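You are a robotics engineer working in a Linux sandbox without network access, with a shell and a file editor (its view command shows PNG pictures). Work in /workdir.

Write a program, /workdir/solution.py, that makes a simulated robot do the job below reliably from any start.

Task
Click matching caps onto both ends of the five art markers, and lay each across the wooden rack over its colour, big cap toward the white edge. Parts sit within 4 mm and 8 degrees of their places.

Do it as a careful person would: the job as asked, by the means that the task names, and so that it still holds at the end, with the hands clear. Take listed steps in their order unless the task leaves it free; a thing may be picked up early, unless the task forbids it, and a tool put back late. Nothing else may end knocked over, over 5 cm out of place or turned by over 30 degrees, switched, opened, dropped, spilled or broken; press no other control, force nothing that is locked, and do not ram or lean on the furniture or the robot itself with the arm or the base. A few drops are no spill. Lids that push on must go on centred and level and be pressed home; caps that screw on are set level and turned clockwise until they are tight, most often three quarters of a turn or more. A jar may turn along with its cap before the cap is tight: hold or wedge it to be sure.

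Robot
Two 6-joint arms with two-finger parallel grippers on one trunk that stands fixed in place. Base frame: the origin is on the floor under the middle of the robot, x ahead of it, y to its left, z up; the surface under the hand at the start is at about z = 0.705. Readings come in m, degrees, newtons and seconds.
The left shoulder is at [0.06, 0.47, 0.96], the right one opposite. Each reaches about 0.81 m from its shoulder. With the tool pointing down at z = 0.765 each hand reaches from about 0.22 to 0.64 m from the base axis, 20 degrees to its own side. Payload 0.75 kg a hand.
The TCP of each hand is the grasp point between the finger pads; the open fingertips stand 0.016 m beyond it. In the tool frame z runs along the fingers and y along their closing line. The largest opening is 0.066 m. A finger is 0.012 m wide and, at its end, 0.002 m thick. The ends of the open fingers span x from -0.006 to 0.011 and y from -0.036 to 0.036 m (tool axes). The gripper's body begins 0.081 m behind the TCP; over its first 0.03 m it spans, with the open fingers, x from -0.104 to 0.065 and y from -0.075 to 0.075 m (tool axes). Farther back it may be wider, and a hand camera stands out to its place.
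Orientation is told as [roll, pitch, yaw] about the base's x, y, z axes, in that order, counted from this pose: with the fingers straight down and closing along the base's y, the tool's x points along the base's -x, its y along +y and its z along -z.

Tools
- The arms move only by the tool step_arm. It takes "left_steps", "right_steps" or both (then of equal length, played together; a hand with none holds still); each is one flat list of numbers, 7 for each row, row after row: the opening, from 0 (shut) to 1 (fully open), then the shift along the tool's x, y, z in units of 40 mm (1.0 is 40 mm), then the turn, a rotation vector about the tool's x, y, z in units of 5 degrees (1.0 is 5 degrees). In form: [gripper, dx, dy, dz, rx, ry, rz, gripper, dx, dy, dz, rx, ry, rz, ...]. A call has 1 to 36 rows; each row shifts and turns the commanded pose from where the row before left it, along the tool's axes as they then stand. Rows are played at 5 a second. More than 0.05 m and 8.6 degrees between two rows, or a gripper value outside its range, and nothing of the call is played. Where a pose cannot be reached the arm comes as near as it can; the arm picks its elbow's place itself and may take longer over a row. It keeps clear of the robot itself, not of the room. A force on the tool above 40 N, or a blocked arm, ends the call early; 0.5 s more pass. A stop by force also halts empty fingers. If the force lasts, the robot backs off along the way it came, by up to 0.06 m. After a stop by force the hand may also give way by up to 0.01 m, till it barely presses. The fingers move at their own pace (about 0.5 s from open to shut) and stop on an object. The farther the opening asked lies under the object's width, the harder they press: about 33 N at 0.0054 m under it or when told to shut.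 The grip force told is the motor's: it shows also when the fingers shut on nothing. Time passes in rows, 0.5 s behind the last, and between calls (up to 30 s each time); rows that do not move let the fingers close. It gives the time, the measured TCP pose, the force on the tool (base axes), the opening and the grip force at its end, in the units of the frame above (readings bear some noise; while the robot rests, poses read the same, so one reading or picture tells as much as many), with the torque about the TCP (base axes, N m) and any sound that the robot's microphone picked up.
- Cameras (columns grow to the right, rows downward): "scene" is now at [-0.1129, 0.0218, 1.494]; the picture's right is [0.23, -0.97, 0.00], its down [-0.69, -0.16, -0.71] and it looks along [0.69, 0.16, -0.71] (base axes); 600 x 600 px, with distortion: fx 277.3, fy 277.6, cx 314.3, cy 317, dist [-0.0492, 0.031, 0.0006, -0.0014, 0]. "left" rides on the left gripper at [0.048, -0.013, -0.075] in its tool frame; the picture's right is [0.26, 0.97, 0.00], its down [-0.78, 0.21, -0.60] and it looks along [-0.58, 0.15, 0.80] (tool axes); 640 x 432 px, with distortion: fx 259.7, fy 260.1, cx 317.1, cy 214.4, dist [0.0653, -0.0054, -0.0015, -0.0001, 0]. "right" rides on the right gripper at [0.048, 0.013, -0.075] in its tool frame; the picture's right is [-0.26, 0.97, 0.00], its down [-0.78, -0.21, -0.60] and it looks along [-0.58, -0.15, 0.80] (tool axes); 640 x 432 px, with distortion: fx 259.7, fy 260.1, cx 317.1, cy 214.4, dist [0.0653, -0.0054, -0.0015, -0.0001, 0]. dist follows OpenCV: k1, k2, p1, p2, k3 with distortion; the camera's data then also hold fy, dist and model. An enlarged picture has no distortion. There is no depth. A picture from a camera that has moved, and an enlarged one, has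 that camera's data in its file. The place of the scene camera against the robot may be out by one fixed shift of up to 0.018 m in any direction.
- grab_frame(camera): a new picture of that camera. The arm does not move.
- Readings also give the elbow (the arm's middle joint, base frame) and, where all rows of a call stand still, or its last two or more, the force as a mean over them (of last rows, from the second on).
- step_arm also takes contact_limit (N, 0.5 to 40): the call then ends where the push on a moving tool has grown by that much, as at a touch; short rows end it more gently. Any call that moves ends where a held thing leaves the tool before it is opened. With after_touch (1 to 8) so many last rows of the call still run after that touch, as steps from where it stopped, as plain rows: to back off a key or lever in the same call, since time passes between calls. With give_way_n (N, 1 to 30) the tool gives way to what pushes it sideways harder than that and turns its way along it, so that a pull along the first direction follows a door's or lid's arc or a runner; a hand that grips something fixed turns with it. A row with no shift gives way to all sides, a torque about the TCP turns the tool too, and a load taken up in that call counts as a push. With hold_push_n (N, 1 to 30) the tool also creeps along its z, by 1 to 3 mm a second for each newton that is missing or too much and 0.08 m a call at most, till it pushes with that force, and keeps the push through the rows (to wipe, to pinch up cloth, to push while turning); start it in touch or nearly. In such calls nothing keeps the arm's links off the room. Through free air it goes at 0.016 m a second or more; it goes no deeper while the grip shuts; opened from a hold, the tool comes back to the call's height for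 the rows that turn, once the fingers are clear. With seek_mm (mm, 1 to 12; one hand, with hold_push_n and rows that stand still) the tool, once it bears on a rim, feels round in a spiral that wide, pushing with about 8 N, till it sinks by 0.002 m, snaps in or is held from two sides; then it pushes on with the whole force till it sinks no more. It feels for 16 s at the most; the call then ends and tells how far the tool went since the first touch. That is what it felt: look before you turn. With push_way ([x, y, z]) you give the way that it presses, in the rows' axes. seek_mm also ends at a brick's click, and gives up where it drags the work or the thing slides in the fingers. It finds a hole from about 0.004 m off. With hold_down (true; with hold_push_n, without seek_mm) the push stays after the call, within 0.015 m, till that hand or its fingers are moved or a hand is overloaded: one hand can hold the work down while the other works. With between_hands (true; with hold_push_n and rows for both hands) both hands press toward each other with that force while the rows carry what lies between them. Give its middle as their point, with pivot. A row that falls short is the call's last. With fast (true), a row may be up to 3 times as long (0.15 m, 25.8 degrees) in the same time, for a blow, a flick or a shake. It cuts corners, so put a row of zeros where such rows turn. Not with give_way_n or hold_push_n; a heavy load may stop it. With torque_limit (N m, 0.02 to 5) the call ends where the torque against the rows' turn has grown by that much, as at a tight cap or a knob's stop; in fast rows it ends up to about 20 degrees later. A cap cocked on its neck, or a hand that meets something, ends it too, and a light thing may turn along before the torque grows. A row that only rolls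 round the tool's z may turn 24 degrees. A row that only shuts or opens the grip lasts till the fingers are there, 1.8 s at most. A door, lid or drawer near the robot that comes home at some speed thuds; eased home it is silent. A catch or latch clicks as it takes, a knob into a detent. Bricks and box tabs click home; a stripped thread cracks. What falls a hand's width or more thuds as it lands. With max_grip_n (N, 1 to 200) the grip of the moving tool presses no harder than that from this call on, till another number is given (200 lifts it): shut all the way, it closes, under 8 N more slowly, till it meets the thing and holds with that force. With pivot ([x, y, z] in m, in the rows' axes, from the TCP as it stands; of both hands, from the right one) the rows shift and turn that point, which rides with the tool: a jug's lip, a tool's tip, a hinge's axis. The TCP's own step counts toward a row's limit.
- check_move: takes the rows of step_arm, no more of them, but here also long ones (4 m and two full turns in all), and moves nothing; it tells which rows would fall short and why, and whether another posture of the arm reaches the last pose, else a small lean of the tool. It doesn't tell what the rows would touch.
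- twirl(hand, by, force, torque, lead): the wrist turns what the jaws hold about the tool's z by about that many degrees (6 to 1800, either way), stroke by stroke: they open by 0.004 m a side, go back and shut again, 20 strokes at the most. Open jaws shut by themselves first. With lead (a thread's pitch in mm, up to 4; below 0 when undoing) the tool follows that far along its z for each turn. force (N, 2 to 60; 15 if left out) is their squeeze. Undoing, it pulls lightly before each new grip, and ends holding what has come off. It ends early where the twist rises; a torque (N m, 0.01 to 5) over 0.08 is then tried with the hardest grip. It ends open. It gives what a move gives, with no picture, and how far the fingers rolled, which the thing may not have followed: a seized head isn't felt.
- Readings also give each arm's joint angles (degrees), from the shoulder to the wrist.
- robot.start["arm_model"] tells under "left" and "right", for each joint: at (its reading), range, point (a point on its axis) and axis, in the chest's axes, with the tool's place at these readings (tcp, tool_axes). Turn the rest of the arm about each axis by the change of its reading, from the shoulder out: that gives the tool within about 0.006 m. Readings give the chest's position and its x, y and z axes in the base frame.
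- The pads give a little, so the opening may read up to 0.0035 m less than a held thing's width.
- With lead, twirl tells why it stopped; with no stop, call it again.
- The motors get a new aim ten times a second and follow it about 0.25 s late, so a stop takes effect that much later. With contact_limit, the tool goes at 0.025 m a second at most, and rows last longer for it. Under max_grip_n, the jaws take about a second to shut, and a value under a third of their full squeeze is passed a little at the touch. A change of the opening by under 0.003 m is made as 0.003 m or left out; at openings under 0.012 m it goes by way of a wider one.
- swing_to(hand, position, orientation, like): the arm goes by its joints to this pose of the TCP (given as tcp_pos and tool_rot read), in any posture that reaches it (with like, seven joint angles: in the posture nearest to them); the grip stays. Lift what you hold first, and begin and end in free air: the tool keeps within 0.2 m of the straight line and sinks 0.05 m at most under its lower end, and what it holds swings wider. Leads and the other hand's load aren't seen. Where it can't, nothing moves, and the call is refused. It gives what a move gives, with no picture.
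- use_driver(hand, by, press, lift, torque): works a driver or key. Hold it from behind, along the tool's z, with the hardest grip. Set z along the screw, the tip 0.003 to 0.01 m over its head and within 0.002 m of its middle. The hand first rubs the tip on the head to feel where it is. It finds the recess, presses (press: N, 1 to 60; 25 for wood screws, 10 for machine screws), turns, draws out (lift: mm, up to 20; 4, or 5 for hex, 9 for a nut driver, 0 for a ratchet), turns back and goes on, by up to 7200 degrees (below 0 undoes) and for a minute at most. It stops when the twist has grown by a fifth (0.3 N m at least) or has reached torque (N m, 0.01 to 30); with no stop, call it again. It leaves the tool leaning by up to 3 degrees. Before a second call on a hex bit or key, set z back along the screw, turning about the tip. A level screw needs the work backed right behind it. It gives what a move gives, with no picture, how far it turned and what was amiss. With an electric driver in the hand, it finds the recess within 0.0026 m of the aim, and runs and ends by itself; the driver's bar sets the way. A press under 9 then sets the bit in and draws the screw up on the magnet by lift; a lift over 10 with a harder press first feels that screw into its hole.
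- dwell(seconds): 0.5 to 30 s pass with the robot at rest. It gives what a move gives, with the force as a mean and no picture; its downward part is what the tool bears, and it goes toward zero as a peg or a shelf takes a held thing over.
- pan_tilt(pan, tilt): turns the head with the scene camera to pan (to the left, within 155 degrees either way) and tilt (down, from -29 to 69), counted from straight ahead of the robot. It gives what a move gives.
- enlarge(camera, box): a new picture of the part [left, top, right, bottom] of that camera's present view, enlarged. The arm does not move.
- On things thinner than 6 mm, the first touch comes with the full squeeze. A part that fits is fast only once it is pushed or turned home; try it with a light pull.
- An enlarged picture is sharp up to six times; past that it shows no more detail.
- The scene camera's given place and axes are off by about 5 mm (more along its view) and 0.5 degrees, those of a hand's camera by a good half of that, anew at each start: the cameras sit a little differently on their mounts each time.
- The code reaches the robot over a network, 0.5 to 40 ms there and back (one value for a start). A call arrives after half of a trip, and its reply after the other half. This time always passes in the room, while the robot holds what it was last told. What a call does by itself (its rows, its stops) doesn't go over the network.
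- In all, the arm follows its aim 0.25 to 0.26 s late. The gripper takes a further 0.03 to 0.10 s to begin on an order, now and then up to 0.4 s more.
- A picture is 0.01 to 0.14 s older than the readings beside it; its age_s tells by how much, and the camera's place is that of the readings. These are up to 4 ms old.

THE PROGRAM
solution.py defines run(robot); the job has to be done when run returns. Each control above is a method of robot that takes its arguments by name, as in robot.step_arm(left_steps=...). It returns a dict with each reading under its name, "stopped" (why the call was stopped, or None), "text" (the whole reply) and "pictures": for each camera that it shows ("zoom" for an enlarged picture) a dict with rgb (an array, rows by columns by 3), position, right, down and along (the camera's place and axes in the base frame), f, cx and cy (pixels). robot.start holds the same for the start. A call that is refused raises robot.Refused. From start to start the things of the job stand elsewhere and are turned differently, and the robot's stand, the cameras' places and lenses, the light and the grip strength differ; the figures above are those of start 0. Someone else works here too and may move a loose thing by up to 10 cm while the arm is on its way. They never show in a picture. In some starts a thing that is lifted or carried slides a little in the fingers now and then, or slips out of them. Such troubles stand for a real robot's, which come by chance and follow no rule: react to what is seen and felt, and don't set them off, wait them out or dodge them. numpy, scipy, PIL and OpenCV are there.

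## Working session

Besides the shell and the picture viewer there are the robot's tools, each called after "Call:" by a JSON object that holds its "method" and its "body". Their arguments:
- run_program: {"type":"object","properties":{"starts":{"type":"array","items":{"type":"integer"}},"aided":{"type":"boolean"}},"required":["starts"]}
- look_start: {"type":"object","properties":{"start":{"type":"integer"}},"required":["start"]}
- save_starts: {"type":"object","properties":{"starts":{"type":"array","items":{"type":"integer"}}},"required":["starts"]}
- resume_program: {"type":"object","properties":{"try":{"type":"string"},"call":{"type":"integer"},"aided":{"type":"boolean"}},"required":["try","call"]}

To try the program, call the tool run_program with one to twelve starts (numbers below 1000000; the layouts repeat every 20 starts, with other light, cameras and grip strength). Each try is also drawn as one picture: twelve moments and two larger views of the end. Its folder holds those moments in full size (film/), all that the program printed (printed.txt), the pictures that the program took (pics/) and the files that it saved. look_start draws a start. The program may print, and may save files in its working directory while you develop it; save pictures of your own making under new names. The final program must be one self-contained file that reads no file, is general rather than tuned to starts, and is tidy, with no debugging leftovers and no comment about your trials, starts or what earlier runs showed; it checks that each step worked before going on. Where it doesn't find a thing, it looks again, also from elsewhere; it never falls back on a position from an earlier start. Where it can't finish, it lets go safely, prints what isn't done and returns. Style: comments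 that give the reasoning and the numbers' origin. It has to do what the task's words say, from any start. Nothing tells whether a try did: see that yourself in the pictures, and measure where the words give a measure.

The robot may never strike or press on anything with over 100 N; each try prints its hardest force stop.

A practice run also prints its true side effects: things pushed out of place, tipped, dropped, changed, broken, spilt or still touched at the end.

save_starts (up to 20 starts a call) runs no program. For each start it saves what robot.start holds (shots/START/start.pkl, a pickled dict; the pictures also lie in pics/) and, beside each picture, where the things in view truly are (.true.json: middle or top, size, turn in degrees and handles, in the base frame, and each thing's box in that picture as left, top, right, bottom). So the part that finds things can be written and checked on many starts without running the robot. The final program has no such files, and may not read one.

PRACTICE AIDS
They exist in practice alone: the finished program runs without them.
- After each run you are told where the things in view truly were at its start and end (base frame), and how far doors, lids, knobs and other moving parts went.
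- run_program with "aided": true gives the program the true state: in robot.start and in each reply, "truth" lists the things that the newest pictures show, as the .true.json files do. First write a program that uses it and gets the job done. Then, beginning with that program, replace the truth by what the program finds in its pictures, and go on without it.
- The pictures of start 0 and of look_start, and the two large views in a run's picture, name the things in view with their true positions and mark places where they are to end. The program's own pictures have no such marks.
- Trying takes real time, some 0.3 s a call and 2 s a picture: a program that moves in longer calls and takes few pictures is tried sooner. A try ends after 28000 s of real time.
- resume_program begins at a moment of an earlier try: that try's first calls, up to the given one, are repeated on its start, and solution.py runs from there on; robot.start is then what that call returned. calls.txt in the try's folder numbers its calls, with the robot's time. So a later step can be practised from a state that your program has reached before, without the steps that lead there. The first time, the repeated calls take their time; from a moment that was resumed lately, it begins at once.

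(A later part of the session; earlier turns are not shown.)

```bash
cd /workdir && sed -n 420,900p sol.py
```

```text
            return ([(x, y, c, sign) for x in bands for y, sign in ((-13, -1), (-4, 1), (0, 1), (4, 1), (13, -1))]
                    + [(x, 0, 'white', 1) for x in (-26, -13, 0, 13, 26)]
                    + [(x, y, 'white', -1) for x in (-13, 13) for y in (-14, 14)])
        return ([(x, y, c, sign) for x in (4 - half, 0, half - 4) for y, sign in ((-2 * r, -1), (-3, 1), (3, 1), (2 * r, -1))]
                + [(x * (half + r + 2), 0, c, -1) for x in (-1, 1)])

    def distance(self, points):
        """How far the nearest of some points is from the thing, below 0 if inside. The rack is a board and two rails."""
        X = apply(inv(self.pose), points) / MM
        if self.kind == 'rack':
            boxes = [([-40, -84, -10], [54, 84, 0])] + [([x - 4, -80, 0], [x + 4, 80, TOOTH_Z]) for x in (-28.5, 28.5)]
        else:
            boxes = [self.axis(2) / MM]
        beyond = np.array([np.maximum(low - X, X - high) for low, high in boxes])
        return ((norm(np.maximum(beyond, 0)) + np.minimum(beyond.max(2), 0)).min() - RADIUS.get(self.kind, 0)) * MM

    def edges(self, eye):
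        rows = lathe_edges(self.profile(), eye)
        if self.kind in END:
            # The fingers leave the last 7 mm free, so there an edge counts against a dark background too.
            rows[rows[:, 0] > (HALF[self.kind] - 7) * MM, 9] = PAINT['e']
        return rows

    def shapes(self, view):
        """The thing's outlines for a Fit."""
        if self.kind == 'rack':
            wood = [(view, lambda eye, c=c: unhidden(patch_edges(c, eye) if c else strip_edges(eye), eye, self.has), c)
                    for c in [*SLOT, None]]
            return wood + [(view, lambda eye, c=c: flanks(c, eye), c) for c in self.has]
        return [(view, self.edges, self.colour)]

    def match(self, view, eye, at, reaches, play):
        """Fit the thing to one picture from a guess: the share of its edges found, and its pose."""
        shapes = self.shapes(view)
        fit = Fit(shapes, lambda x: [inv(eye) @ at @ twist(x)] * len(shapes), np.maximum(SEARCH, play), reaches)
        return fit.hits.sum() / max(fit.tried.sum(), 30), at @ twist(fit.x)

    def wears(self, kind, view, eye):
        """Whether a marker shows this cap's colour where the bare nib's holder would be grey."""
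        spots = apply(inv(eye) @ self.pose @ seat(kind), np.array([[x, 0, 0] for x in (9, 12, 15)]) * MM)
        return sample(view.colour(self.colour), view.pixel(spots)[None]).max() > 0.15

    def find_mouth(self, view, at):
        """Tell by the end that faces the camera which way round a cap lies. at: the cap's pose in the camera.
        An open end is darker in its upper half, where the eye looks deep into the cap, than lower down and at its rim."""
        eye, half, r = inv(at)[:3, 3], HALF[self.kind] * MM, RADIUS[self.kind] * MM
        end, up = np.array([np.sign(eye[0]) * half, 0, 0]), unit(eye * [0, 1, 1])
        # From too far or too much from the side, the end's face is only a few pixels high.
        if abs(eye[0]) - half < np.sin(22 * DEG) * norm(eye - end) or norm(eye) > 0.25:
            return

        def face(across, heights):
            points = [end + r * (a * np.cross([1, 0, 0], up) + h * up) for a in across for h in heights]
            return view.pixel(apply(at, np.array(points)))[None]
        row = np.linspace(-0.45, 0.45, 5)
        parts = face(row, (0.05, 0.2, 0.35)), face(row, (-0.4, -0.55, -0.7)), face((-0.85, 0.85), np.linspace(-0.3, 0.3, 5))
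        if min(sample(view.colour(self.colour), uv).min() for uv in parts) < 0.06:
            return
        upper, lower, rim = (np.median(sample(view.luma, uv)) for uv in parts)
        depth = upper ** 2 / (lower * rim)
        trace('mouth', str(self), eye[0] > 0, round(depth, 2))
        # A closed end is evenly lit and gives 1 or more, an open one 0.6 or less; in between, look again.
        self.mouth_seen = not 0.65 < depth < 0.85
        if self.mouth_seen and (depth < 0.75) != (eye[0] > 0):
            self.pose = self.pose @ turn(z=np.pi)


class Plan:
    """The table from above, as far as the arms reach, as maps from 0 to 1 of each paint."""
    CELL = 2 * MM

    def __init__(self, view, eye):
        x, y = np.meshgrid(np.arange(0.16, 0.75, self.CELL), np.arange(-0.5, 0.5, self.CELL), indexing='ij')
        self.points = np.dstack([x, y, np.full(x.shape, MAT + RADIUS['marker'] * MM)])
        X = apply(inv(eye), self.points)
        uv = view.pixel(X)
        shown = view.inside(uv) & (X[..., 2] > 0)
        paints = {name: (view.colour(name) - 0.15) / 0.3 for name in HUE}
        paints['white'] = (view.luma - 1.1 - view.chroma / 2) / 0.2
        paints['wood'] = np.minimum(view.colour('wood') / 0.15, (0.9 - view.luma) / 0.2)
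        self.maps = {name: cv2.GaussianBlur(sample(np.clip(m, 0, 1), uv) * shown, (0, 0), 1) for name, m in paints.items()}

    def guesses(self, thing, count=4):
        """The likeliest poses of a thing, by laying its spots over the maps at every place and turn."""
        best, turns = np.full(self.points.shape[:2], -np.inf), np.zeros(self.points.shape[:2])
        for yaw in np.arange(0, 360 if thing.kind == 'rack' else 180, 6) * DEG:
            R = rot(UP * yaw)[:2, :2] * MM / self.CELL
            score = sum(sign * np.roll(self.maps[paint], -np.round(R @ (x, y)).astype(int), (0, 1))
                        for x, y, paint, sign in thing.spots())
            turns[score > best] = yaw
            best = np.maximum(best, score)
        # Guesses must come near the best one and show a third of their spots; the edge fit then judges them.
        enough = max(0.75 * best.max(), 0.35 * sum(spot[3] > 0 for spot in thing.spots()))
        for _ in range(count):
            cell = np.unravel_index(best.argmax(), best.shape)
            if best[cell] < enough:
                return
            yield shift(*self.points[cell][:2], MAT + REST[thing.kind] * MM) @ turn(z=turns[cell])
            best[norm(self.points - self.points[cell]) < 15 * MM] = -np.inf


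# ---------------------------------------------------------------- arms

def hand_points(opening):
    """Points on the gripper, in the tool frame. The fingers widen and thicken with the height over their tips."""
    fingers = [[x, s * (opening / 2 + 2 + 0.37 * up), TIP_Z - up]
               for up in (0, 4, 8, 12, 16, 22, 30, 45) for x in (-2.5 - 0.33 * up, PAD_X, 7.5 + 0.21 * up) for s in (1, -1)]
    return np.vstack([np.array(fingers) * MM, BODY])


def trunk_gap(T):
    """How far the gripper's body is from the robot's own trunk when the tool reads as T."""
    return norm(np.maximum(apply(T, BODY)[:, [0, 2]] - TRUNK, 0)).min()


def grip_for(kind, way, tilt, roll=0.0):
    """Pose in the hand of a thing taken off the mat, with the camera toward its x axis or away from it (way).
    The hand tilts along the thing and rolls about it, and its lowest fingertip corner stays 0.8 mm over the mat."""
    r = RADIUS[kind]
    depth = ((r - 0.8 - (r + 2) * abs(np.sin(roll))) / np.cos(roll) - 5 * abs(np.sin(tilt))) / np.cos(tilt)
    return inv(turn(z=(way > 0) * np.pi) @ turn(y=np.pi) @ turn(y=tilt) @ shift(-PAD_X * MM, 0, (depth - TIP_Z) * MM))


def hand_at(place, grip, roll):
    """The hand's pose when what it holds lies at a place. A round thing leaves the roll about its axis free."""
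    return place @ turn(x=roll) @ inv(grip)


def seat(kind):
    """The end of the barrel that takes this cap, in the marker's frame, with x pointing outward."""
    return turn(z=(kind == 'small') * np.pi) @ shift(HALF['marker'] * MM)


def marker_in(kind, grip):
    """The marker's pose in a hand that holds it by this cap."""
    return grip @ shift(HALF[kind] * MM) @ turn(z=np.pi) @ inv(seat(kind))


def slot(colour):
    """A marker's place, in the rack's frame."""
    return shift(CENTRED * MM, SLOT[colour] * MM, SEATED * MM)


def stances(at):
    """The two ways in which the rack can stand about a pose: level, or tipped from the mat's far edge onto the table."""
    middle, yaw = shift(*at[:2, 3], MAT + REST['rack'] * MM), heading(at)
    # Tipped, it slopes by the mat's thickness over about half its extent along the base's x.
    overhang = np.abs(yaw[0, :2]) @ [47, 84] + 15
    return middle @ yaw, middle @ turn(y=(MAT - TABLE) / MM / overhang) @ yaw


def face(kind):
    """The closed end of this cap on a marker, in the marker's frame, with x pointing inward."""
    return seat(kind) @ shift(2 * HALF[kind] * MM) @ turn(z=np.pi)


def footing(marker):
    """The cap to stand a marker on, a clicked one if it has one, and the grip for that.
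    With the camera toward this cap and 25 degrees of tilt, the gripper clears both the rack and the other hand."""
    low = min(END, key=lambda kind: kind in marker.slack)
    return low, grip_for('marker', END[low], 25 * DEG)


def standing(place, low, rise):
    """Pose of a marker that rises from the rim of this cap along the x axis of a place on the mat."""
    return place @ shift(z=RADIUS[low] * np.cos(rise) * MM) @ turn(y=-rise) @ inv(face(low))


def poke(top, holder, lean, spin):
    """Pose of a shut hand whose fingertips press down on a point, leaning away from the hand that holds the marker."""
    away = np.arctan2(holder[1, 2], holder[0, 2])
    return shift(*top) @ turn(z=away) @ turn(y=lean) @ turn(z=spin) @ DOWN @ shift(*-TIP)


class Arm:
    """One arm. q: its joints as read; aim: as commanded; hand(): where the tool truly is, by the errors learnt so far."""
    JOINTS = [0, 1, 3, 4, 5, 6]  # the third of the seven readings never moves
    SLACK = np.array([0.1, 0, 0.3, 0.05, 0.15, 0.05]) * DEG  # how far friction holds each joint behind its aim, as measured
    LEARN = np.array([0.25, 0.6, 0.35, 0.3, 0.3, 0.3])  # the share of a shortfall that goes into the next command
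    EASE = np.array([3, 0.001, 0.7, 1.5, 1.5, 1.5]) * DEG  # each joint's part in fine moves: none for the sticky shoulder
    STIFFNESS = np.array([155, 265, 227, 80, 200, 60])  # N m a radian, from the joints' lag against the force readings
    LOCAL = np.r_[[1.5 * MM] * 3, [0.4 * DEG] * 3]  # the part of the hand's error that holds only near one posture

    def __init__(self, side, start):
        model, chest = start['arm_model'][side], np.array(start['chest position'])
        self.side = side
        self.zero = np.array(model['at'])[self.JOINTS] * DEG
        self.range = np.array(model['range'])[self.JOINTS] * DEG
        self.points = np.array(model['point'])[self.JOINTS] + chest
        self.axes = unit(np.array(model['axis'])[self.JOINTS])
        self.tool = pose(square(np.array(model['tool_axes']).T), np.array(model['tcp']) + chest)
        self.wrist = apply(inv(self.tool), self.points[4])
        self.upper, self.fore = norm(self.points[2] - self.points[1]), norm(self.points[4] - self.points[2])
        self.read(start)
        self.aim, self.opening = self.q.copy(), FULL_OPEN
        # sag: each joint's standing lead; heft: the shoulder's lead for lifting. adapt() refines all three.
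        self.sag, self.slack, self.heft = np.array([0, -0.1, -0.3, 0, 0, 0]) * DEG, self.SLACK.copy(), 2.7 * DEG
        view = View(start['pictures'][side], side)
        self.eye, self.fingers = inv(self.tcp) @ view.pose, 0  # the camera in the tool frame; how well it has seen the fingers
        self.find_fingers(view)
        # Errors of the six joints, of the tool on the wrist, of the arm against the head camera, and the local ones.
        # Their spreads follow the robot's description: some millimetres and degrees, and up to 18 mm for the head.
        self.error = np.zeros(21)
        self.cov = np.diag(np.r_[[2 * DEG] * 6, [3 * MM] * 3, [0.5 * DEG] * 3, [8 * MM] * 3, self.LOCAL] ** 2)
        self.seen_at = self.q.copy()
        self.holds, self.grip = None, None
        self.outward = 1 if side == 'left' else -1

    def find_fingers(self, view):
        """Correct the camera's place on its mount by a picture of the open fingertips. A dark background hides some of
        their edges, so the picture that shows most of them counts; with under 60 % the fit may be millimetres off."""
        fit = Fit([(view, lambda eye: finger_edges(self.width), None)], lambda x: [inv(self.eye) @ twist(x)],
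                  [4 * MM] * 3 + [0.15 * DEG] * 3, [16, 8, 4, 2])
        share = fit.hits[0] / max(fit.tried[0], 30)
        trace('fingers', self.side, fit.hits, fit.tried, fit.x / UNITS)
        if share > max(self.fingers, 0.6):
            self.eye, self.fingers = inv(twist(fit.x)) @ self.eye, share

    def read(self, reply):
        """Take in a reply. The tool's pose is told more finely than the joint angles, so it refines them."""
        R = Rotation.from_euler('xyz', reply[self.side + '_tool_rot'], degrees=True).as_matrix() @ np.diag([-1, 1, -1])
        self.tcp = pose(R, reply[self.side + '_tcp_pos'])
        self.q = self.polish(self.tcp, np.array(reply[self.side + '_joint angles'])[self.JOINTS] * DEG)
        self.width, self.force = reply[self.side + '_gripper_width'] / MM, norm(reply[self.side + '_contact_force'])

    def chain(self, q):
        """The tool's pose as the robot would read it at these joint angles, and its Jacobian."""
        T, axes, points = np.eye(4), [], []
        for axis, point, angle in zip(self.axes, self.points, q - self.zero):
            axes.append(T[:3, :3] @ axis)
            points.append(apply(T, point))
            R = rot(axis * angle)
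            T = T @ pose(R, point - R @ point)
        T, axes = T @ self.tool, np.array(axes)
        return T, np.vstack([np.cross(axes, T[:3, 3] - np.array(points)).T, axes.T])

    def polish(self, T, q):
        """Newton steps from nearly right joint angles to those at which the tool reads as T."""
        for _ in range(4):
            now, J = self.chain(q)
            miss = np.r_[T[:3, 3] - now[:3, 3], rotvec(T[:3, :3] @ now[:3, :3].T)]
            q = q + np.linalg.solve(J.T @ J + 1e-6 * np.eye(6), J.T @ miss)
        return q

    def model(self, q, error):
        return shift(*error[12:15]) @ self.chain(q + error[:6])[0] @ twist(error[6:12] + error[15:])

    def nearness(self, q):
        """How much of the local error, seen in one posture, still holds in this one."""
        return np.exp(-np.sum(((q - self.seen_at) / (np.array([20, 20, 20, 60, 60, 90]) * DEG)) ** 2))

    def hand(self, q=None):
        q = self.q if q is None else q
        return self.model(q, np.r_[self.error[:15], self.error[15:] * self.nearness(q)])

    def solve(self, H, exact=True):
        """Joint angles that put the hand at H, or None: the arm's triangle gives the wrist's place, Euler angles the rest.
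        Without exact, it is a few millimetres off, which will do for planning."""
        T = shift(*-self.error[12:15]) @ H @ inv(twist(self.error[6:12]))
        w = apply(T, self.wrist) - self.points[1]
        d, a, b = norm(w), self.upper, self.fore
        if not 0.1 < d < a + b - 2 * MM:
            return None
        slope = np.arctan2(np.hypot(*w[:2]), w[2])
        upper = slope - np.arccos((a * a + d * d - b * b) / (2 * a * d))
        fore = slope + np.arccos((b * b + d * d - a * a) / (2 * b * d))
        shoulder = upper - 11.3 * DEG  # the upper arm is cranked by this angle in the arm's model
        q = np.array([np.arctan2(w[1], w[0]) * np.sign(self.axes[0, 2]), shoulder, fore - shoulder, 0, 0, 0])
        straight, J = self.chain(q)
        roll, pitch, spin = J[3:, 3:].T
        B = np.c_[roll, pitch, np.cross(roll, pitch)]
        q[3:] = Rotation.from_matrix(B.T @ T[:3, :3] @ straight[:3, :3].T @ B).as_euler('XYX') * [1, 1, np.sign(roll @ spin)]
        if exact:
            q = self.polish(T, q)
            T = T @ inv(twist(self.error[15:] * self.nearness(q - self.error[:6])))
            q = self.polish(T, q)
        q = q - self.error[:6]
        return q if self.room(q) > 0 else None

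    def room(self, q):
        """How far the joints are from the nearest end of their ranges."""
        return np.minimum(q - self.range[:, 0], self.range[:, 1] - q).min()

    def reach(self, q):
        """Level distance of the wrist from the shoulder."""
        return norm((apply(self.chain(q)[0], self.wrist) - self.points[1])[:2])

    def lead(self, q, way=np.zeros(6)):
        """How far the command must lie from the joints to move each one this way (-1 or 1; 0 holds it)."""
        lead = self.sag + self.slack * way
        # The shoulder comes down freely, but lifting takes degrees of lead, and more the farther the arm reaches out.
        lead[1] = np.interp(way[1], (-1, 1), (-self.heft * (0.2 + 1.6 * self.reach(q)), self.sag[1]))
        return lead

    def adapt(self, short, way):
        """Learn the friction from how far a move fell short, unless it fell so short that something was in the way."""
        if np.abs(short).max() > 3 * DEG:
            return
        step = self.LEARN * np.clip(short, -DEG, DEG)
        self.heft = np.clip(self.heft + step[1] * min(way[1], 0), 2 * DEG, 4 * DEG)
        step[1] = np.clip(self.sag[1] + step[1] * max(way[1], 0), -1.5 * DEG, 0.8 * DEG) - self.sag[1]
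        self.sag += step
        self.slack = np.clip(self.slack + step * way / 2, self.SLACK / 2, self.SLACK * 1.4)

    def outline(self):
        """Points on the hand and on what it holds, in the tool frame."""
        load = [apply(self.grip, self.holds.axis(2))] if self.holds else []
        return np.vstack([hand_points(self.opening)] + load)

    def lowest(self):
        return apply(self.hand(), self.outline())[:, 2].min()

    def raised(self, height):
        """Joint angles that lift the hand by the shoulder alone, which is always possible."""
        return self.q + np.eye(6)[1] * height / min(self.chain(self.q)[1][2, 1], -0.2)

    def rows(self, aim, speed):
        """How many rows the way to an aim takes. A loose cap is swung at half the pace, lest it fly off."""
        way = norm(self.chain(aim)[0][:3, 3] - self.chain(self.aim)[0][:3, 3])
        swing = np.abs(self.aim - aim).sum() / (4 * DEG if self.holds and self.holds.slack else 8 * DEG)
        return int(max(way / speed, swing)) + 1

    def path(self, aim, count):
        """Poses to command on the way to an aim: the tool turns as evenly moving joints would turn it, but goes straight.
        On the way, no part of the hand dips, or nears the trunk, more than it does at the ends."""
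        share = np.linspace(0, 1, count + 1)
        path = np.array([self.chain(self.aim + (aim - self.aim) * s)[0] for s in share])

        def straight(values):
            return np.linspace(values[0], values[-1], count + 1)
        path[:, :3, 3] = straight(path[:, :3, 3])
        # Nor does a marker with a loose cap tilt more than it does at the ends.
        if self.holds and self.holds.slack:
            axis = path[:, :3, :3] @ self.grip[:3, 0]
            rise = np.arcsin(axis[:, 2])
            level = Rotation.from_rotvec(unit(np.cross(axis, UP)) * (straight(rise) - rise)[:, None])
            path[:, :3, :3] = level.as_matrix() @ path[:, :3, :3]
        lowest = (path[:, 2, :3] @ self.outline().T).min(1)
        path[:, 2, 3] += np.maximum(straight(lowest) - lowest, 0)
        gaps = np.minimum([trunk_gap(T) for T in path], TRUNK_GAP)
        path[:, :3, 3] += np.outer(np.maximum(straight(gaps) - gaps, 0), [1, 0, 1])
        return list(path[1:])

    def sees(self, H, points):
        """Whether the wrist camera has these points in view, a tenth inside its borders, when the hand is at H."""
        X = apply(inv(H @ self.eye), points)
        return (np.abs(X[:, :2]) < X[:, 2:] * [1.1, 0.72]).all()

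    def loosen(self, play):
        """Let the next picture shift the hand by about this much more, whatever earlier ones have told."""
        self.cov[15:18, 15:18] += np.eye(3) * play ** 2

    def doubt(self):
        """The Jacobian of the hand's pose by the errors, and that pose's covariance. Local errors fade as the arm moves."""
        keep = np.r_[np.ones(15), np.full(6, self.nearness(self.q))]
        self.error = self.error * keep
        self.cov = self.cov * np.outer(keep, keep) + np.diag(np.r_[np.zeros(15), (1.05 - keep[15:] ** 2) * self.LOCAL ** 2])
        self.seen_at = self.q.copy()
        H = self.hand()
        J = jacobian(lambda e: between(H, self.model(self.q, e)), self.error)
        return J, J @ self.cov @ J.T

    def learn(self, J, before, offset, after):
        """Kalman update of the errors from a fit that moved the hand by an offset and narrowed its covariance."""
        seen = self.hand() @ twist(offset)
        gain = self.cov @ J.T @ np.linalg.inv(before)
        self.cov = self.cov - gain @ (before - after) @ gain.T
        for _ in range(3):
            self.error = self.error + gain @ between(self.hand(), seen)


class Job:
    """The two arms, the things, and all the steps of the work."""
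    def __init__(self, robot):
        self.robot, self.plain = robot, robot.start['pictures']
        self.left, self.right = self.arms = [Arm(side, robot.start) for side in SIDES]
        self.rack = Thing('rack', None)
        self.markers = [Thing('marker', colour) for colour in HUE]
        self.caps = {(kind, colour): Thing(kind, colour) for kind in END for colour in HUE}
        # The head camera's pose; the corners of the mat's used part; clicks heard; the held cap's gap to its seat (mm).
        self.head, self.mat, self.snaps, self.gap = None, None, 0, np.inf

    def loose(self):
        """All that is neither in a hand nor on a marker."""
        caps = [self.caps[kind, marker.colour] for marker in self.markers for kind in END if kind not in marker.has]
        return [thing for thing in [self.rack] + self.markers + caps if all(thing is not arm.holds for arm in self.arms)]

    def lying(self):
        return [thing for thing in self.loose() if thing.seen]

    def painted(self, colour):
        """Places where lying things show this colour."""
        return np.reshape([apply(thing.pose, np.array([x, y, 0]) * MM) for thing in self.lying()
                           for x, y, paint, sign in thing.spots() if paint == colour and sign > 0], (-1, 3))

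    def to_squeeze(self, marker):
        """Whether a marker has both caps on, but one is still to be pressed home on the mat."""
        return len(marker.has) == 2 and marker.slack and marker.squeezed < 2

    def other(self, arm):
        return self.right if arm is self.left else self.left

    def misfit(self, marker):
        """How far a marker lies from its place on the rack, in parts of what is accepted."""
        if not (self.rack.seen and marker in self.lying() and len(marker.has) == 2):
            return np.inf
        off = between(self.rack.pose @ slot(marker.colour), marker.pose) / UNITS
        # Along the slot, 2.2 mm is about what the head camera resolves, and grows to 3 with each laying so that the
        # work ends. Beyond 5 mm across or 4 degrees of turn, the marker can't be in both of its notches.
        return np.abs(off[[0, 1, 5]] / [min(2.2 + 0.2 * marker.shelved, 3), 5, 4]).max()

    # ------------------------------------------------------------ moving

    def ask(self, control, **arguments):
        """Use a control, and listen for caps that click."""
        reply = getattr(self.robot, control)(**arguments)
        self.snaps += str(reply.get('heard')).count('snap')
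        return reply

    def call(self, control, **arguments):
        """Use a control that moves something, and read the arms."""
        reply = self.ask(control, **arguments)
        for arm in self.arms:
            arm.read(reply)
        self.reply = reply  # dev
        trace('call', self, control)
        return reply

    def drive(self, *legs, speed=FAST, rest=0):
        """Play legs, each {arm: joint angles to command}, the last at this speed (m a row). Then rest some rows."""
        paths = {arm: [arm.chain(arm.aim)[0]] for arm in legs[-1]}
        for leg in legs:
            count = max(arm.rows(aim, speed if leg is legs[-1] else FAST) for arm, aim in leg.items())
            for arm, aim in leg.items():
                paths[arm] += arm.path(aim, count)
                arm.aim = aim.copy()
        # After a long leg the arm is still catching up with its aim.
        rest += 3 * (count > 8)
        # step_arm counts in 40 mm and 5 degrees, and takes 36 rows a call.
        rows = {arm: np.array([np.r_[arm.opening / FULL_OPEN, between(A, B) / np.repeat([40 * MM, 5 * DEG], 3)]
                               for A, B in zip(path + path[-1:] * rest, path[1:] + path[-1:] * rest)])
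                for arm, path in paths.items()}
        for i in range(0, max(map(len, rows.values())), 36):
            reply = self.call('step_arm', **{arm.side + '_steps': r[i:i + 36].ravel().tolist() for arm, r in rows.items()})
            stop = reply['stopped'] or '; '.join(key for key in reply if 'out of reach' in key)
            if stop:
                for arm in paths:
                    arm.aim = arm.q + arm.lead(arm.q) * (not reply['stopped'])
                break
        for arm in self.arms:
            # The thinnest part is 13 mm thick, and the pads give 3.5 mm at most.
            if arm.holds and arm.width < 8:
                lost, arm.holds = arm.holds, None
                lost.play = ADRIFT
                raise Trouble(f'the {lost} is not in the hand')
        if stop:
            raise Trouble(stop)

    def swing(self, arm, q):
        """An absolute move, after which the robot's aim is known for certain."""
        T = arm.chain(q)[0]
        angles = Rotation.from_matrix(T[:3, :3] @ DOWN[:3, :3]).as_euler('xyz', degrees=True)
        self.call('swing_to', hand=arm.side, position=T[:3, 3].tolist(), orientation=angles.tolist(),
                  like=np.insert(q / DEG, 2, 0).tolist())
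        arm.aim = q

    def anchor(self, arm):
        """Long relative moves let the robot's aim drift from ours: an absolute move makes the two agree again."""
        with suppress(self.robot.Refused):
            self.swing(arm, arm.aim)

    def go(self, goals, **options):
        """Arrive at {arm: joint angles}. First take up the joints' friction, so that all of them start together."""
        if any(q is None for q in goals.values()):
            raise Trouble('out of reach')
        way = {arm: np.clip((q - arm.q) / (0.12 * DEG), -1, 1) for arm, q in goals.items()}
        self.drive({arm: arm.q + arm.lead(arm.q, way[arm]) for arm in goals},
                   {arm: q + arm.lead(q, way[arm]) for arm, q in goals.items()}, **options)
        for arm, q in goals.items():
            arm.adapt(q - arm.q, way[arm])
            # Sag and friction explain a centimetre or two and some degrees; more means that something is in the way.
```

```bash
cd /workdir && sed -n 900,1380p sol.py
```

```text
            # Sag and friction explain a centimetre or two and some degrees; more means that something is in the way.
            if norm(between(arm.tcp, arm.chain(q)[0]) / UNITS / np.repeat([35, 20], 3)) > 1:
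                arm.aim = arm.q + arm.lead(arm.q)
                raise Trouble(f'the {arm.side} hand has not arrived')

    def move(self, hands, **options):
        """Bring the hands to {arm: true pose}."""
        self.go({arm: arm.solve(H) for arm, H in hands.items()}, **options)

    def travel(self, hands):
        """A long move, which begins by lifting whatever hangs low."""
        low = {arm: arm.raised(CLEAR + 0.015 - arm.lowest()) for arm in hands if arm.lowest() < CLEAR}
        if low:
            self.go(low)
        for arm, H in hands.items():
            if arm.holds and arm.holds.slack and norm(between(arm.hand(), H)[3:]) > 60 * DEG:
                self.turn_level(arm, H)
        self.move(hands, rest=1)
        for arm in hands:
            self.anchor(arm)

    def turn_level(self, arm, H):
        """Turn a marker with a loose cap high up, where the wrist is bent enough to keep it level all the way round."""
        for end in (arm.hand(), H):
            places = [shift(0.38, y * arm.outward, 0.94) @ heading(end @ arm.grip) for y in (0.2, 0.35)]
            high = min((hand_at(place, arm.grip, 0) for place in places), key=lambda H: self.strain(arm, H))
            if self.strain(arm, high) < np.inf:
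                self.move({arm: high})

    def relax(self):
        """Stop pushing: command both arms to where they are."""
        self.drive({arm: arm.q + arm.lead(arm.q) for arm in self.arms}, speed=8 * MM, rest=1)

    def correct(self, arms, miss):
        """One small step of the arms that takes the weighted miss(joint angles) toward zero."""
        q = np.concatenate([arm.q for arm in arms])
        ease, step = np.tile(Arm.EASE, len(arms)), np.zeros(len(q))
        J = jacobian(lambda x: miss(*x.reshape(-1, 6)), q)
        for _ in range(2):
            step -= np.linalg.solve(J.T @ J + np.diag(ease ** -2), J.T @ miss(*(q + step).reshape(-1, 6)))
        self.go(dict(zip(arms, (q + step).reshape(-1, 6))), speed=4 * MM, rest=1)

    def settle(self, arm, H, tolerance, tries=6):
        """Creep to a pose until within a tolerance (mm along the tool's axes), sparing the shoulder where possible."""
        scale = np.r_[0.2 * MM * np.array(tolerance), [0.6 * DEG] * 3]
        for _ in range(tries):
            miss = between(H, arm.hand())
            if norm(miss[:3] / MM / tolerance) < 1 and norm(miss[3:]) < 1.5 * DEG:
                break
            q = arm.solve(H)
            if q is None or abs(q[1] - arm.q[1]) > 0.6 * DEG:
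                self.go({arm: q}, speed=8 * MM, rest=1)
            else:
                self.correct([arm], lambda q: between(H, arm.hand(q)) / scale)
        trace('settle', arm, _, between(H, arm.hand()))
        # The fingers, the notches and the soft joints forgive another 3 mm.
        if norm(between(H, arm.hand())[:3] / MM / np.add(tolerance, 3)) > 1:
            raise Trouble(f'the {arm.side} hand does not get to its place')

    def jaws(self, arm, opening):
        """Open or shut (mm) and wait for the fingers."""
        arm.opening = opening
        self.drive({arm: arm.aim}, rest=2)

    def withdraw(self, arm):
        """Draw the fingers back between their own line and straight up, in steps, so that a late joint drags nothing."""
        H = arm.hand()
        for way in (5, 12, 25, 60):
            q = arm.solve(shift(*unit(UP - 3 * H[:3, 2]) * way * MM) @ H)
            self.go({arm: arm.raised(way / 2 * MM) if q is None else q}, speed=max(5, way / 3) * MM, rest=1)

    def let_go(self, arm):
        arm.holds = None
        self.jaws(arm, RELEASE)
        self.withdraw(arm)

    def aside(self, arm):
        """Where a hand is out of the other's way and out of the head's view: with a load, still over the mat."""
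        if not arm.holds:
            return shift(0.3, 0.5 * arm.outward, 0.95) @ DOWN
        H = arm.hand()
        spot = shift(np.clip(H[0, 3], 0.33, 0.42), 0.24 * arm.outward, max(CLEAR + 0.02 + H[2, 3] - arm.lowest(), 0.8))
        return min((spot @ turn(z=yaw * DEG) @ pose(H[:3, :3]) for yaw in range(-90, 91, 15)),
                   key=lambda H: self.strain(arm, H) + self.winding(arm, H))

    def make_room(self, *arms):
        """Send these hands aside, unless they are there already."""
        far = {arm: H for arm in arms for H in [self.aside(arm)] if norm(H[:3, 3] - arm.hand()[:3, 3]) > 0.04}
        if far:
            self.travel(far)

    # ------------------------------------------------------------ looking

    def picture(self, camera, middle=None, size=None):
        """A plain picture, or an enlarged square about a direction (both as tangents of the view angle)."""
        if middle is None:
            reply = self.ask('grab_frame', camera=camera)
        else:
            plain = self.plain[camera]
            size = round(size * plain['f'])
            corner = np.multiply(middle, plain['f']) + [plain['cx'], plain['cy']] - size / 2
            left, top = np.clip(corner, 0, np.array(plain['rgb'].shape[1::-1]) - size).astype(int).tolist()
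            reply = self.ask('enlarge', camera=camera, box=[left, top, left + size, top + size])
        picture, = reply['pictures'].values()
        trace('picture', self, camera, picture, reply)
        return picture

    def wrist_view(self, arm):
        """A wrist camera's picture. Until one has shown nearly all of the open fingertips, each is also used for that."""
        view = View(self.picture(arm.side), arm.side)
        if arm.opening == FULL_OPEN and arm.fingers < 0.9:
            arm.find_fingers(view)
        return view

    def close_up(self, point):
        """The head camera's sharpest view of a point: 100 of its 600 pixels, which is the sixfold enlargement."""
        X = apply(inv(self.head), point)
        return View(self.picture('scene', X[:2] / X[2], 0.36), 'scene')

    def overview(self):
        """Three enlarged pictures of the table, joined into one."""
        # Each is enlarged 4.5 times; side by side they span the mat and a margin round it.
        f, centre, joined = 1250, np.array([850, 250]), np.zeros((600, 1700, 3), np.uint8)
        for across in (-0.44, 0.44, 0):
            tile = self.picture('scene', (across, 0.04), 0.48)
            scale = f / tile['f']
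            cv2.warpAffine(tile['rgb'], np.c_[scale * np.eye(2), centre - scale * np.array([tile['cx'], tile['cy']])],
                           joined.shape[1::-1], joined, cv2.INTER_CUBIC, cv2.BORDER_TRANSPARENT)
        return View({**tile, 'rgb': joined, 'f': f, 'cx': centre[0], 'cy': centre[1]}, 'scene')

    def first_look(self):
        """Find the parts, and by them correct the head camera's pose and mark out the mat."""
        for pan, tilt in ((0, 53), (8, 50), (-8, 56)):
            self.call('pan_tilt', pan=pan, tilt=tilt)
            view = self.overview()
            self.head = view.pose
            plan = Plan(view, self.head)
            for thing in self.loose():
                self.locate(thing, view, plan)
            # Over half of the 16 things are enough for this; the rest are searched for when they are needed.
            if len(self.lying()) > 8:
                self.level(view)
                parts = np.vstack([apply(thing.pose, thing.axis(2)) for thing in self.lying() if thing is not self.rack])
                self.mat = parts.min(0), parts.max(0)
                return
        raise Trouble('the markers and caps cannot be made out')

    def survey(self):
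        """With the hands aside, find where everything is now, and whether the loose caps are still on."""
        self.make_room(*self.arms)
        view = self.overview()
        plan = Plan(view, self.head)
        for thing in self.loose():
            if thing.kind == 'marker' and thing.colour in self.rack.has:
                thing.pose, thing.play = self.rack.pose @ slot(thing.colour), ON_MAT
            self.locate(thing, view, plan)
            gone = {kind for kind in thing.slack if thing.seen and not thing.wears(kind, view, self.head)}
            thing.has, thing.slack = thing.has - gone, thing.slack - gone
        if self.rack.seen:
            # Three times the accepted error still hides the slot's patch.
            self.rack.has = {marker.colour for marker in self.markers if self.misfit(marker) < 3}

    def locate(self, thing, view, plan):
        """Confirm a thing where it was, or else search the whole table for it."""
        eye, found = self.camera(view.camera), []
        others = [other for other in self.lying() if other is not thing and (thing.kind in END or other.kind == thing.kind)]

        def rated(at, reaches, bonus=0):
            """A guess fitted and scored. It loses where a like thing lies, or where a wrist camera has found nothing."""
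            if thing is self.rack:
                level, tipped = (thing.match(view, eye, stance, reaches, ON_MAT) for stance in stances(at))
                trace('stances', round(level[0], 2), round(tipped[0], 2))
                share, at = tipped if tipped[0] > level[0] + 0.08 else level
            else:
                share, at = thing.match(view, eye, at, reaches, thing.play)
            taken = any(other.distance(at[None, :3, 3]) < MM for other in others if other.colour in (None, thing.colour))
            missed = view.camera == 'scene' and thing.missed is not None and norm(at[:3, 3] - thing.missed) < 4 * MM
            return share + bonus - 0.25 * (taken or missed), at
        if thing.pose is not None:
            found.append(rated(thing.pose, (8, 4, 3), 0.05))
        if not found or found[0][0] < GOOD[thing.kind]:
            flips = (0, np.pi) if thing.kind == 'marker' else (0,)
            found += [rated(at @ turn(z=flip), (10, 5, 3)) for at in plan.guesses(thing) for flip in flips]
        share, at = max(found, key=first, default=(0, None))
        thing.seen = share > ENOUGH[thing.kind]
        trace('locate', self, thing, [f[0] for f in found], at)
        if thing.seen:
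            # Farther off than a fit can err: it has been moved, and what was known of how it lies no longer holds.
            if thing.pose is not None and norm(between(thing.pose, at) / [8, 8, 20, 90, 20, 20] / UNITS) > 1:
                thing.mouth_seen, thing.play = False, thing.play if thing is self.rack else ADRIFT
            thing.pose, thing.missed = at, None

    def search(self, thing):
        """Look for what the head doesn't see with the cameras of the empty hands."""
        for arm in self.arms:
            for x, y in ((0.22, 0.25), (0.4, 0.3), (0.4, 0.12), (0.25, 0.05), (0.4, -0.05)):
                H = shift(x, y * arm.outward, 0.84) @ DOWN
                if not (thing.seen or arm.holds) and self.strain(arm, H) < 5:
                    arm.opening = FULL_OPEN
                    self.travel({arm: H})
                    view = self.wrist_view(arm)
                    self.observe([view], [arm])
                    self.locate(thing, view, Plan(view, self.camera(arm.side)))
            self.make_room(arm)
        return thing.seen

    def level(self, view):
        """Correct the head camera's height and lean by the known sizes of what lies on the level mat."""
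        things = self.lying()
        shapes, owners = zip(*[(shape, i) for i, thing in enumerate(things) for shape in thing.shapes(view)])

        def poses(x):
            head = pose(rot([x[0], x[1], 0]) @ self.head[:3, :3], self.head[:3, 3] + UP * x[2])
            return head, [thing.pose @ twist(d) for thing, d in zip(things, x[3:].reshape(-1, 6))]

        def place(x):
            head, at = poses(x)
            return [inv(head) @ at[i] for i in owners]
        play = [np.maximum(ON_MAT, 5 * SEARCH)] * len(things)
        fit = Fit(shapes, place, np.r_[0.5 * DEG, 0.5 * DEG, 12 * MM, np.ravel(play)], (5, 3, 3))
        trace('level', fit.x[:3] / [DEG, DEG, MM], np.sqrt(np.diag(fit.cov))[:3] / [DEG, DEG, MM], np.round(fit.hits / fit.tried, 2))
        self.head, at = poses(fit.x)
        for thing, T in zip(things, at):
            thing.pose = T

    def camera(self, name):
        """A camera's true pose."""
        if name == 'scene':
            return self.head
        arm = self.arms[SIDES.index(name)]
        return arm.hand() @ arm.eye

    def rough_offset(self, arm, view, cov):
        """Of many possible errors of the hand, the one that lays most coloured spots on their colour."""
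        errors = np.random.default_rng(0).multivariate_normal(np.zeros(6), cov, 4000)
        score = -0.05 * np.sum(errors @ np.linalg.inv(cov) * errors, 1)
        for colour in HUE:
            X = apply(inv(arm.hand()), self.painted(colour))
            X = X[(apply(inv(arm.eye), X)[:, 2] > 0.05) & (norm(X) < 0.3)]
            if len(X):
                X = apply(inv(arm.eye), X - errors[:, None, :3] - np.cross(errors[:, None, 3:], X))
                uv = view.pixel(X)
                glow = cv2.GaussianBlur(np.clip(view.colour(colour) / 0.4, 0, 1), (0, 0), 5)
                score += np.sum(sample(glow, uv) * view.inside(uv), 1)
        return errors[score.argmax()]

    def find_grip(self, arm, view):
        """Things slide in the fingers: try the grip from several starts, and change to one that fits clearly better."""
        def attempt(slide, pitch):
            grip = nudged(arm.grip, [slide * MM, 0, 0, pitch * DEG, 0])
            fit = Fit(arm.holds.shapes(view), lambda x: [inv(arm.eye) @ nudged(grip, x)], IN_HAND, (10, 5, 3))
            return fit.hits[0], nudged(grip, fit.x)
        hits, grip = max((attempt(*start) for start in product((-14, -7, 0, 7, 14), (-12, 0, 12))), key=first)
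        if hits > 1.15 * attempt(0, 0)[0] + 5:
            trace('slid', str(arm.holds), hits, attempt(0, 0)[0], between(arm.grip, grip) / UNITS)
            arm.grip = grip

    def observe(self, views, arms, lying=True):
        """Fit the hands, what they hold and (with lying) what lies about to pictures of one moment, and learn from it.
        Gives the fitted poses, and the share of each thing's outline that was found."""
        for arm, view in zip(arms, views):
            if arm.holds and lying:
                self.find_grip(arm, view)
        doubts = {arm: arm.doubt() for arm in arms}
        hands = {arm: arm.hand() for arm in arms}
        holder = {arm.holds: arm for arm in arms if arm.holds}
        shapes, owners = [], []
        for view in views:
            for thing in self.lying() * lying + list(holder):
                at = hands[holder[thing]] @ holder[thing].grip if thing in holder else thing.pose
                X = apply(inv(self.camera(view.camera)) @ at, thing.axis())
                # Beyond 0.35 m, a marker is only some ten pixels thick in a wrist view.
                if view.inside(view.pixel(X[X[:, 2] > 0.03])).any() and (view.camera == 'scene' or norm(X).min() < 0.35):
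                    for shape in thing.shapes(view):
                        shapes.append(shape)
                        owners.append(thing)
        if not shapes:
            return {}, {}
        blocks = {arm: doubts[arm][1] for arm in arms}
        for thing in owners:
            blocks[thing] = np.diag((IN_HAND if thing in holder else thing.play) ** 2)
        ends = np.cumsum([len(b) for b in blocks.values()])
        part = {key: slice(end - len(b), end) for (key, b), end in zip(blocks.items(), ends)}

        def poses(x):
            at = {arm: hands[arm] @ twist(x[part[arm]]) for arm in arms}
            for thing in dict.fromkeys(owners):
                d = x[part[thing]]
                at[thing] = at[holder[thing]] @ nudged(holder[thing].grip, d) if thing in holder else thing.pose @ twist(d)
            return at

        def place(x):
            at = poses(x)
            eyes = {'scene': inv(self.head), **{arm.side: inv(at[arm] @ arm.eye) for arm in arms}}
            return [eyes[shape[0].camera] @ at[thing] for shape, thing in zip(shapes, owners)]
        guess, reaches = np.zeros(ends[-1]), (12, 8, 5, 3)
        # A hand that may be 6 mm off could lock on to the wrong edges of a 15 mm part: place it by colours first.
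        if len(views) == 1 and np.trace(blocks[arms[0]][:3, :3]) > (6 * MM) ** 2:
            guess[:6] = self.rough_offset(arms[0], views[0], blocks[arms[0]])
            reaches = (16,) + reaches
        fit = Fit(shapes, place, block_diag(*blocks.values()), reaches, guess)
        for arm in arms:
            arm.learn(*doubts[arm], fit.x[part[arm]], fit.cov[part[arm], part[arm]])
            if arm.holds in part:
                arm.grip = nudged(arm.grip, fit.x[part[arm.holds]])
        trace('observe', fit, part, shapes, owners)
        own = {thing: np.array([owner is thing for owner in owners]) for thing in owners}
        return poses(fit.x), {thing: fit.hits[k].sum() / max(fit.tried[k].sum(), 30) for thing, k in own.items()}

    def sight(self, arm, thing):
        """Where a lying thing is, by the wrist camera. It is trouble if it isn't where it was."""
        view = self.wrist_view(arm)
        at, share = self.observe([view], [arm])
        eye = self.camera(arm.side)
        # The head camera only gave its sight line: it may lie on the table, on the mat, or on top of something.
        if thing.play is ADRIFT:
            ray = thing.pose[:3, 3] - self.head[:3, 3]
            heights = MAT + (REST[thing.kind] + np.array([-9, 0, 8, 16])) * MM - thing.pose[2, 3]
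            share[thing], at[thing] = max((thing.match(view, eye, shift(*ray * h / ray[2]) @ thing.pose, (12, 8, 5, 3), ADRIFT)
                                           for h in heights), key=first)
            if share[thing] > CLOSE[thing.kind]:
                thing.pose = at[thing]
        trace('sight', str(thing), round(share.get(thing, 0), 2), thing in at and between(thing.pose, at[thing]) / UNITS)
        for cap in self.caps.values():
            if share.get(cap, 0) > 0.6 and cap is not arm.holds and not cap.mouth_seen:
                cap.find_mouth(view, inv(eye) @ at[cap])
        if share.get(thing, 0) < CLOSE[thing.kind]:
            thing.missed = thing.pose[:3, 3]
            raise Trouble(f'the {thing} is not where it was')
        return at[thing]

    # ------------------------------------------------------------ planning

    def strain(self, arm, H, opening=None, target=None):
        """How awkward a hand pose is: about 1 is fine, and from HARD on it isn't tried. It grows as the elbow straightens,
        a joint nears its end or the gripper nears the trunk. With an opening it is a pose down among the things: then the
        way up from it must be in reach too, and the hand should keep 4 mm from all but its target."""
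        q = arm.solve(H, exact=False)
        if q is None or q[2] < 27 * DEG or arm.room(q) < 2.5 * DEG:
            return np.inf
        strain = (max(46 - q[2] / DEG, 0) ** 2 / 100 + max(15 - arm.room(q) / DEG, 0) ** 2 / 50
                  + max((TRUNK_GAP - trunk_gap(arm.chain(q)[0])) / MM, 0) ** 2 / 25)
        if opening is not None:
            above = arm.solve(shift(z=0.07) @ H, exact=False)
            if above is None or arm.room(above) < 2 * DEG:
                return np.inf
            points = apply(H, hand_points(opening))
            near = [thing.distance(points) for thing in self.lying()
                    if thing is not target and norm(thing.pose[:3, 3] - H[:3, 3]) < 0.25]
            gap = min(near + [points[-len(BODY):, 2].min() - MAT - 15 * MM]) / MM
            strain += max(4 - gap, 0) ** 2 / 4
        return strain

    def winding(self, arm, H):
        """A small cost for the turning of the joints on the way to a pose."""
        q = arm.solve(H, exact=False)
        return 0 if q is None else np.sum(((q - arm.q) / (90 * DEG)) ** 2)

    def grasps(self, arm, thing):
        """Ways to take a lying thing, as (strain, grip, roll). A finished marker may also be taken by a cap."""
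        parts = [thing.kind] + (list(END) if len(thing.has - thing.slack) == 2 else [])
        found = []
        # A cap is always taken with the camera toward its mouth, so that it can watch the nib go in.
        for part, way, tilt in product(parts, (1, -1) if thing.kind == 'marker' else (1,), np.arange(-35, 36, 5) * DEG):
            options = []
            for roll in np.arange(-30, 31, 5) * DEG:
                grip = grip_for(part, way, tilt, roll)
                grip = grip if part == thing.kind else marker_in(part, grip)
                strain = self.strain(arm, hand_at(thing.pose, grip, roll), 2 * RADIUS[part] + 10, thing)
                # Upright grasps hold best; a roll costs more than a tilt, as it lifts one finger toward the part's top.
                strain += (tilt / (25 * DEG)) ** 2 + (roll / (13 * DEG)) ** 2 + (part != thing.kind) * (2 - way)
                options.append((strain, grip, roll))
            found.append(min(options, key=first))
        return sorted(found, key=first)

    def berth(self, arm, place, grip, target=None):
        """The easiest roll for laying a held thing at a place, as (strain, roll)."""
        return min((self.strain(arm, hand_at(place, grip, roll), RELEASE, target) + (roll / (15 * DEG)) ** 2, roll)
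                   for roll in np.arange(-30, 31, 5) * DEG)

    def effort(self, arm, H):
        """Strain of a pose for pushing: a straight elbow's friction would read as a great force and stop the arm."""
        q = arm.solve(H, exact=False)
        return np.inf if q is None else self.strain(arm, H) + max(75 - q[2] / DEG, 0) ** 2 / 150

    def places(self):
        """Spots and headings all over the part of the mat that the things came from."""
        low, high = self.mat
        for x, y, yaw in product(np.linspace(low[0], high[0], 9), np.linspace(low[1], high[1], 31), range(0, 360, 30)):
            yield shift(x, y, MAT) @ turn(z=yaw * DEG)

    def room_for(self, points):
        """How far some points are from all that lies about, or lay there when it was last seen."""
        return min(thing.distance(points) for thing in self.loose() if thing.pose is not None)

    def raising(self, marker, low):
        """The easiest way to stand the marker in the left hand upright where the right can press on it:
        its poses on the way, the left hand's roll, and the right hand's lean and spin.
        A loose lower cap would fall off in the air, so then the marker rises with that cap close to the mat."""
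        left, right = self.arms
        rises, options = np.arange(10 if low in marker.slack else 50, 91, 20) * DEG, []
        for place in self.places():
            stages = [standing(place, low, rise) for rise in rises]
            gap = self.room_for(apply(stages[0], marker.axis(15))) / MM
            # 14 mm leave room for a barrel's radius and a finger.
            for roll in np.array([-30, 0, 30] if gap > 14 else []) * DEG:
                hands = [hand_at(at, left.grip, roll) for at in stages]
                if self.strain(left, hands[-1]) < HARD:
                    top = place[:3, 3] + UP * 2 * sum(HALF.values()) * MM
                    strain, *stance = min((self.effort(right, poke(top, hands[-1], lean, spin)) + lean / (15 * DEG), lean, spin)
                                          for lean, spin in product((15 * DEG, 30 * DEG), (-90 * DEG, 90 * DEG)))
                    if strain < HARD:
                        strain += max(self.strain(left, H, 2 * RADIUS['marker']) for H in hands) + max(30 - gap, 0) ** 2 / 100
                        options.append((strain + (roll / (30 * DEG)) ** 2, stages, roll, stance))
        strain, *plan = min(options, key=first, default=[np.inf])
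        trace('raising', len(options), round(strain, 1), plan and (plan[0][-1][:3, 3], plan[0][0][:2, 0] * -END[low], plan[1] / DEG, np.array(plan[2]) / DEG))
        if strain > 2 * HARD:
            raise Trouble(f'there is no room to stand the {marker} up')
        return plan

    # ------------------------------------------------------------ handling

    def peek(self, arm, thing):
        """Look at a thing and its neighbours from beyond one end; at a cap, until it is clear which end is open."""
        def strain(H):
            return self.strain(arm, H) + 10 * (1 + H[2, 2])
        # The camera looks back under the hand, so a hand 0.1 m off and tilted away from an end faces that end.
        stations = [min((hand_at(thing.pose, grip_for(thing.kind, way, tilt * DEG), roll * DEG) @ shift(z=-0.1)
                         for roll in range(-40, 41, 10)), key=strain) for way in (1, -1) for tilt in (-20, -35)]
        arm.opening = FULL_OPEN
        for H in sorted(stations, key=strain):
            if strain(H) < np.inf:
                self.travel({arm: H})
                self.sight(arm, thing)
                if thing.mouth_seen or thing.kind == 'marker':
                    return
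        raise Trouble(f'the {thing} cannot be seen well enough')

    def pick(self, arm, thing, grip, roll):
        """Take a lying thing, after a last look from 35 mm above it; then look how it sits in the fingers.
        The jaws open only 5 mm a side beyond it, to pass between its neighbours."""
        arm.opening = 2 * RADIUS[thing.kind] + 10
        above = hand_at(thing.pose, grip, roll) @ shift(z=-0.035)
        self.travel({arm: shift(z=0.02) @ above @ shift(z=-0.02)})
        self.move({arm: above}, rest=1)
        H = hand_at(self.sight(arm, thing), grip, roll)
        self.move({arm: H @ shift(z=-8 * MM)}, speed=10 * MM)
        self.settle(arm, H, (1.5, 2, 0.8))
        arm.holds, arm.grip = thing, grip
        if thing.kind == 'marker':
            self.rack.has.discard(thing.colour)
        self.jaws(arm, 0)
        self.move({arm: shift(z=0.015) @ H}, speed=6 * MM, rest=1)
        self.move({arm: shift(z=0.07) @ H}, speed=15 * MM, rest=1)
        self.observe([self.wrist_view(arm)], [arm])

    def hover(self, arm, place, roll):
        """Carry what is held to 65 mm over a place, which clears a marker on the rack."""
        self.make_room(self.other(arm))
        self.travel({arm: hand_at(shift(z=0.065) @ place, arm.grip, roll)})

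    def put(self, arm, place, roll, drop):
        """Let a thing go from just above its place (drop, mm), so that the hand doesn't press on what is below."""
        self.move({arm: hand_at(shift(z=(drop + 10) * MM) @ place, arm.grip, roll)}, speed=12 * MM, rest=1)
        self.settle(arm, hand_at(shift(z=(drop + 4) * MM) @ place, arm.grip, roll), (1.5, 1.5, 3))
        self.settle(arm, hand_at(shift(z=drop * MM) @ place, arm.grip, roll), (1, 1.5, 1.5), 4)
        arm.holds.pose, arm.holds.play, arm.holds.missed = place, ON_MAT, None
        self.let_go(arm)

    def lay_down(self, arm):
        """Lay what a hand holds on a free spot of the mat that suits whoever needs it next."""
        thing, (low, high), options = arm.holds, self.mat, []
        taker = self.right if thing.kind in END else self.left if len(thing.has) < 2 or thing.slack else self.other(arm)
        grip = footing(thing)[1] if self.to_squeeze(thing) else grip_for(thing.kind, 1, 0)
        for place in self.places():
            place = shift(z=REST[thing.kind] * MM) @ place
            points = apply(place, thing.axis(15))
            # The mat reaches at least a centimetre beyond the outermost parts.
            if np.maximum(low - points, points - high)[:, :2].max() < 10 * MM and (gap := self.room_for(points)) > 14 * MM:
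                now, later = self.strain(arm, hand_at(place, arm.grip, 0)) / 4, self.strain(taker, hand_at(place, grip, 0)) / 4
                options.append((min(now, 5) + min(later, HARD) + max(35 - gap / MM, 0) ** 2 / 100
```

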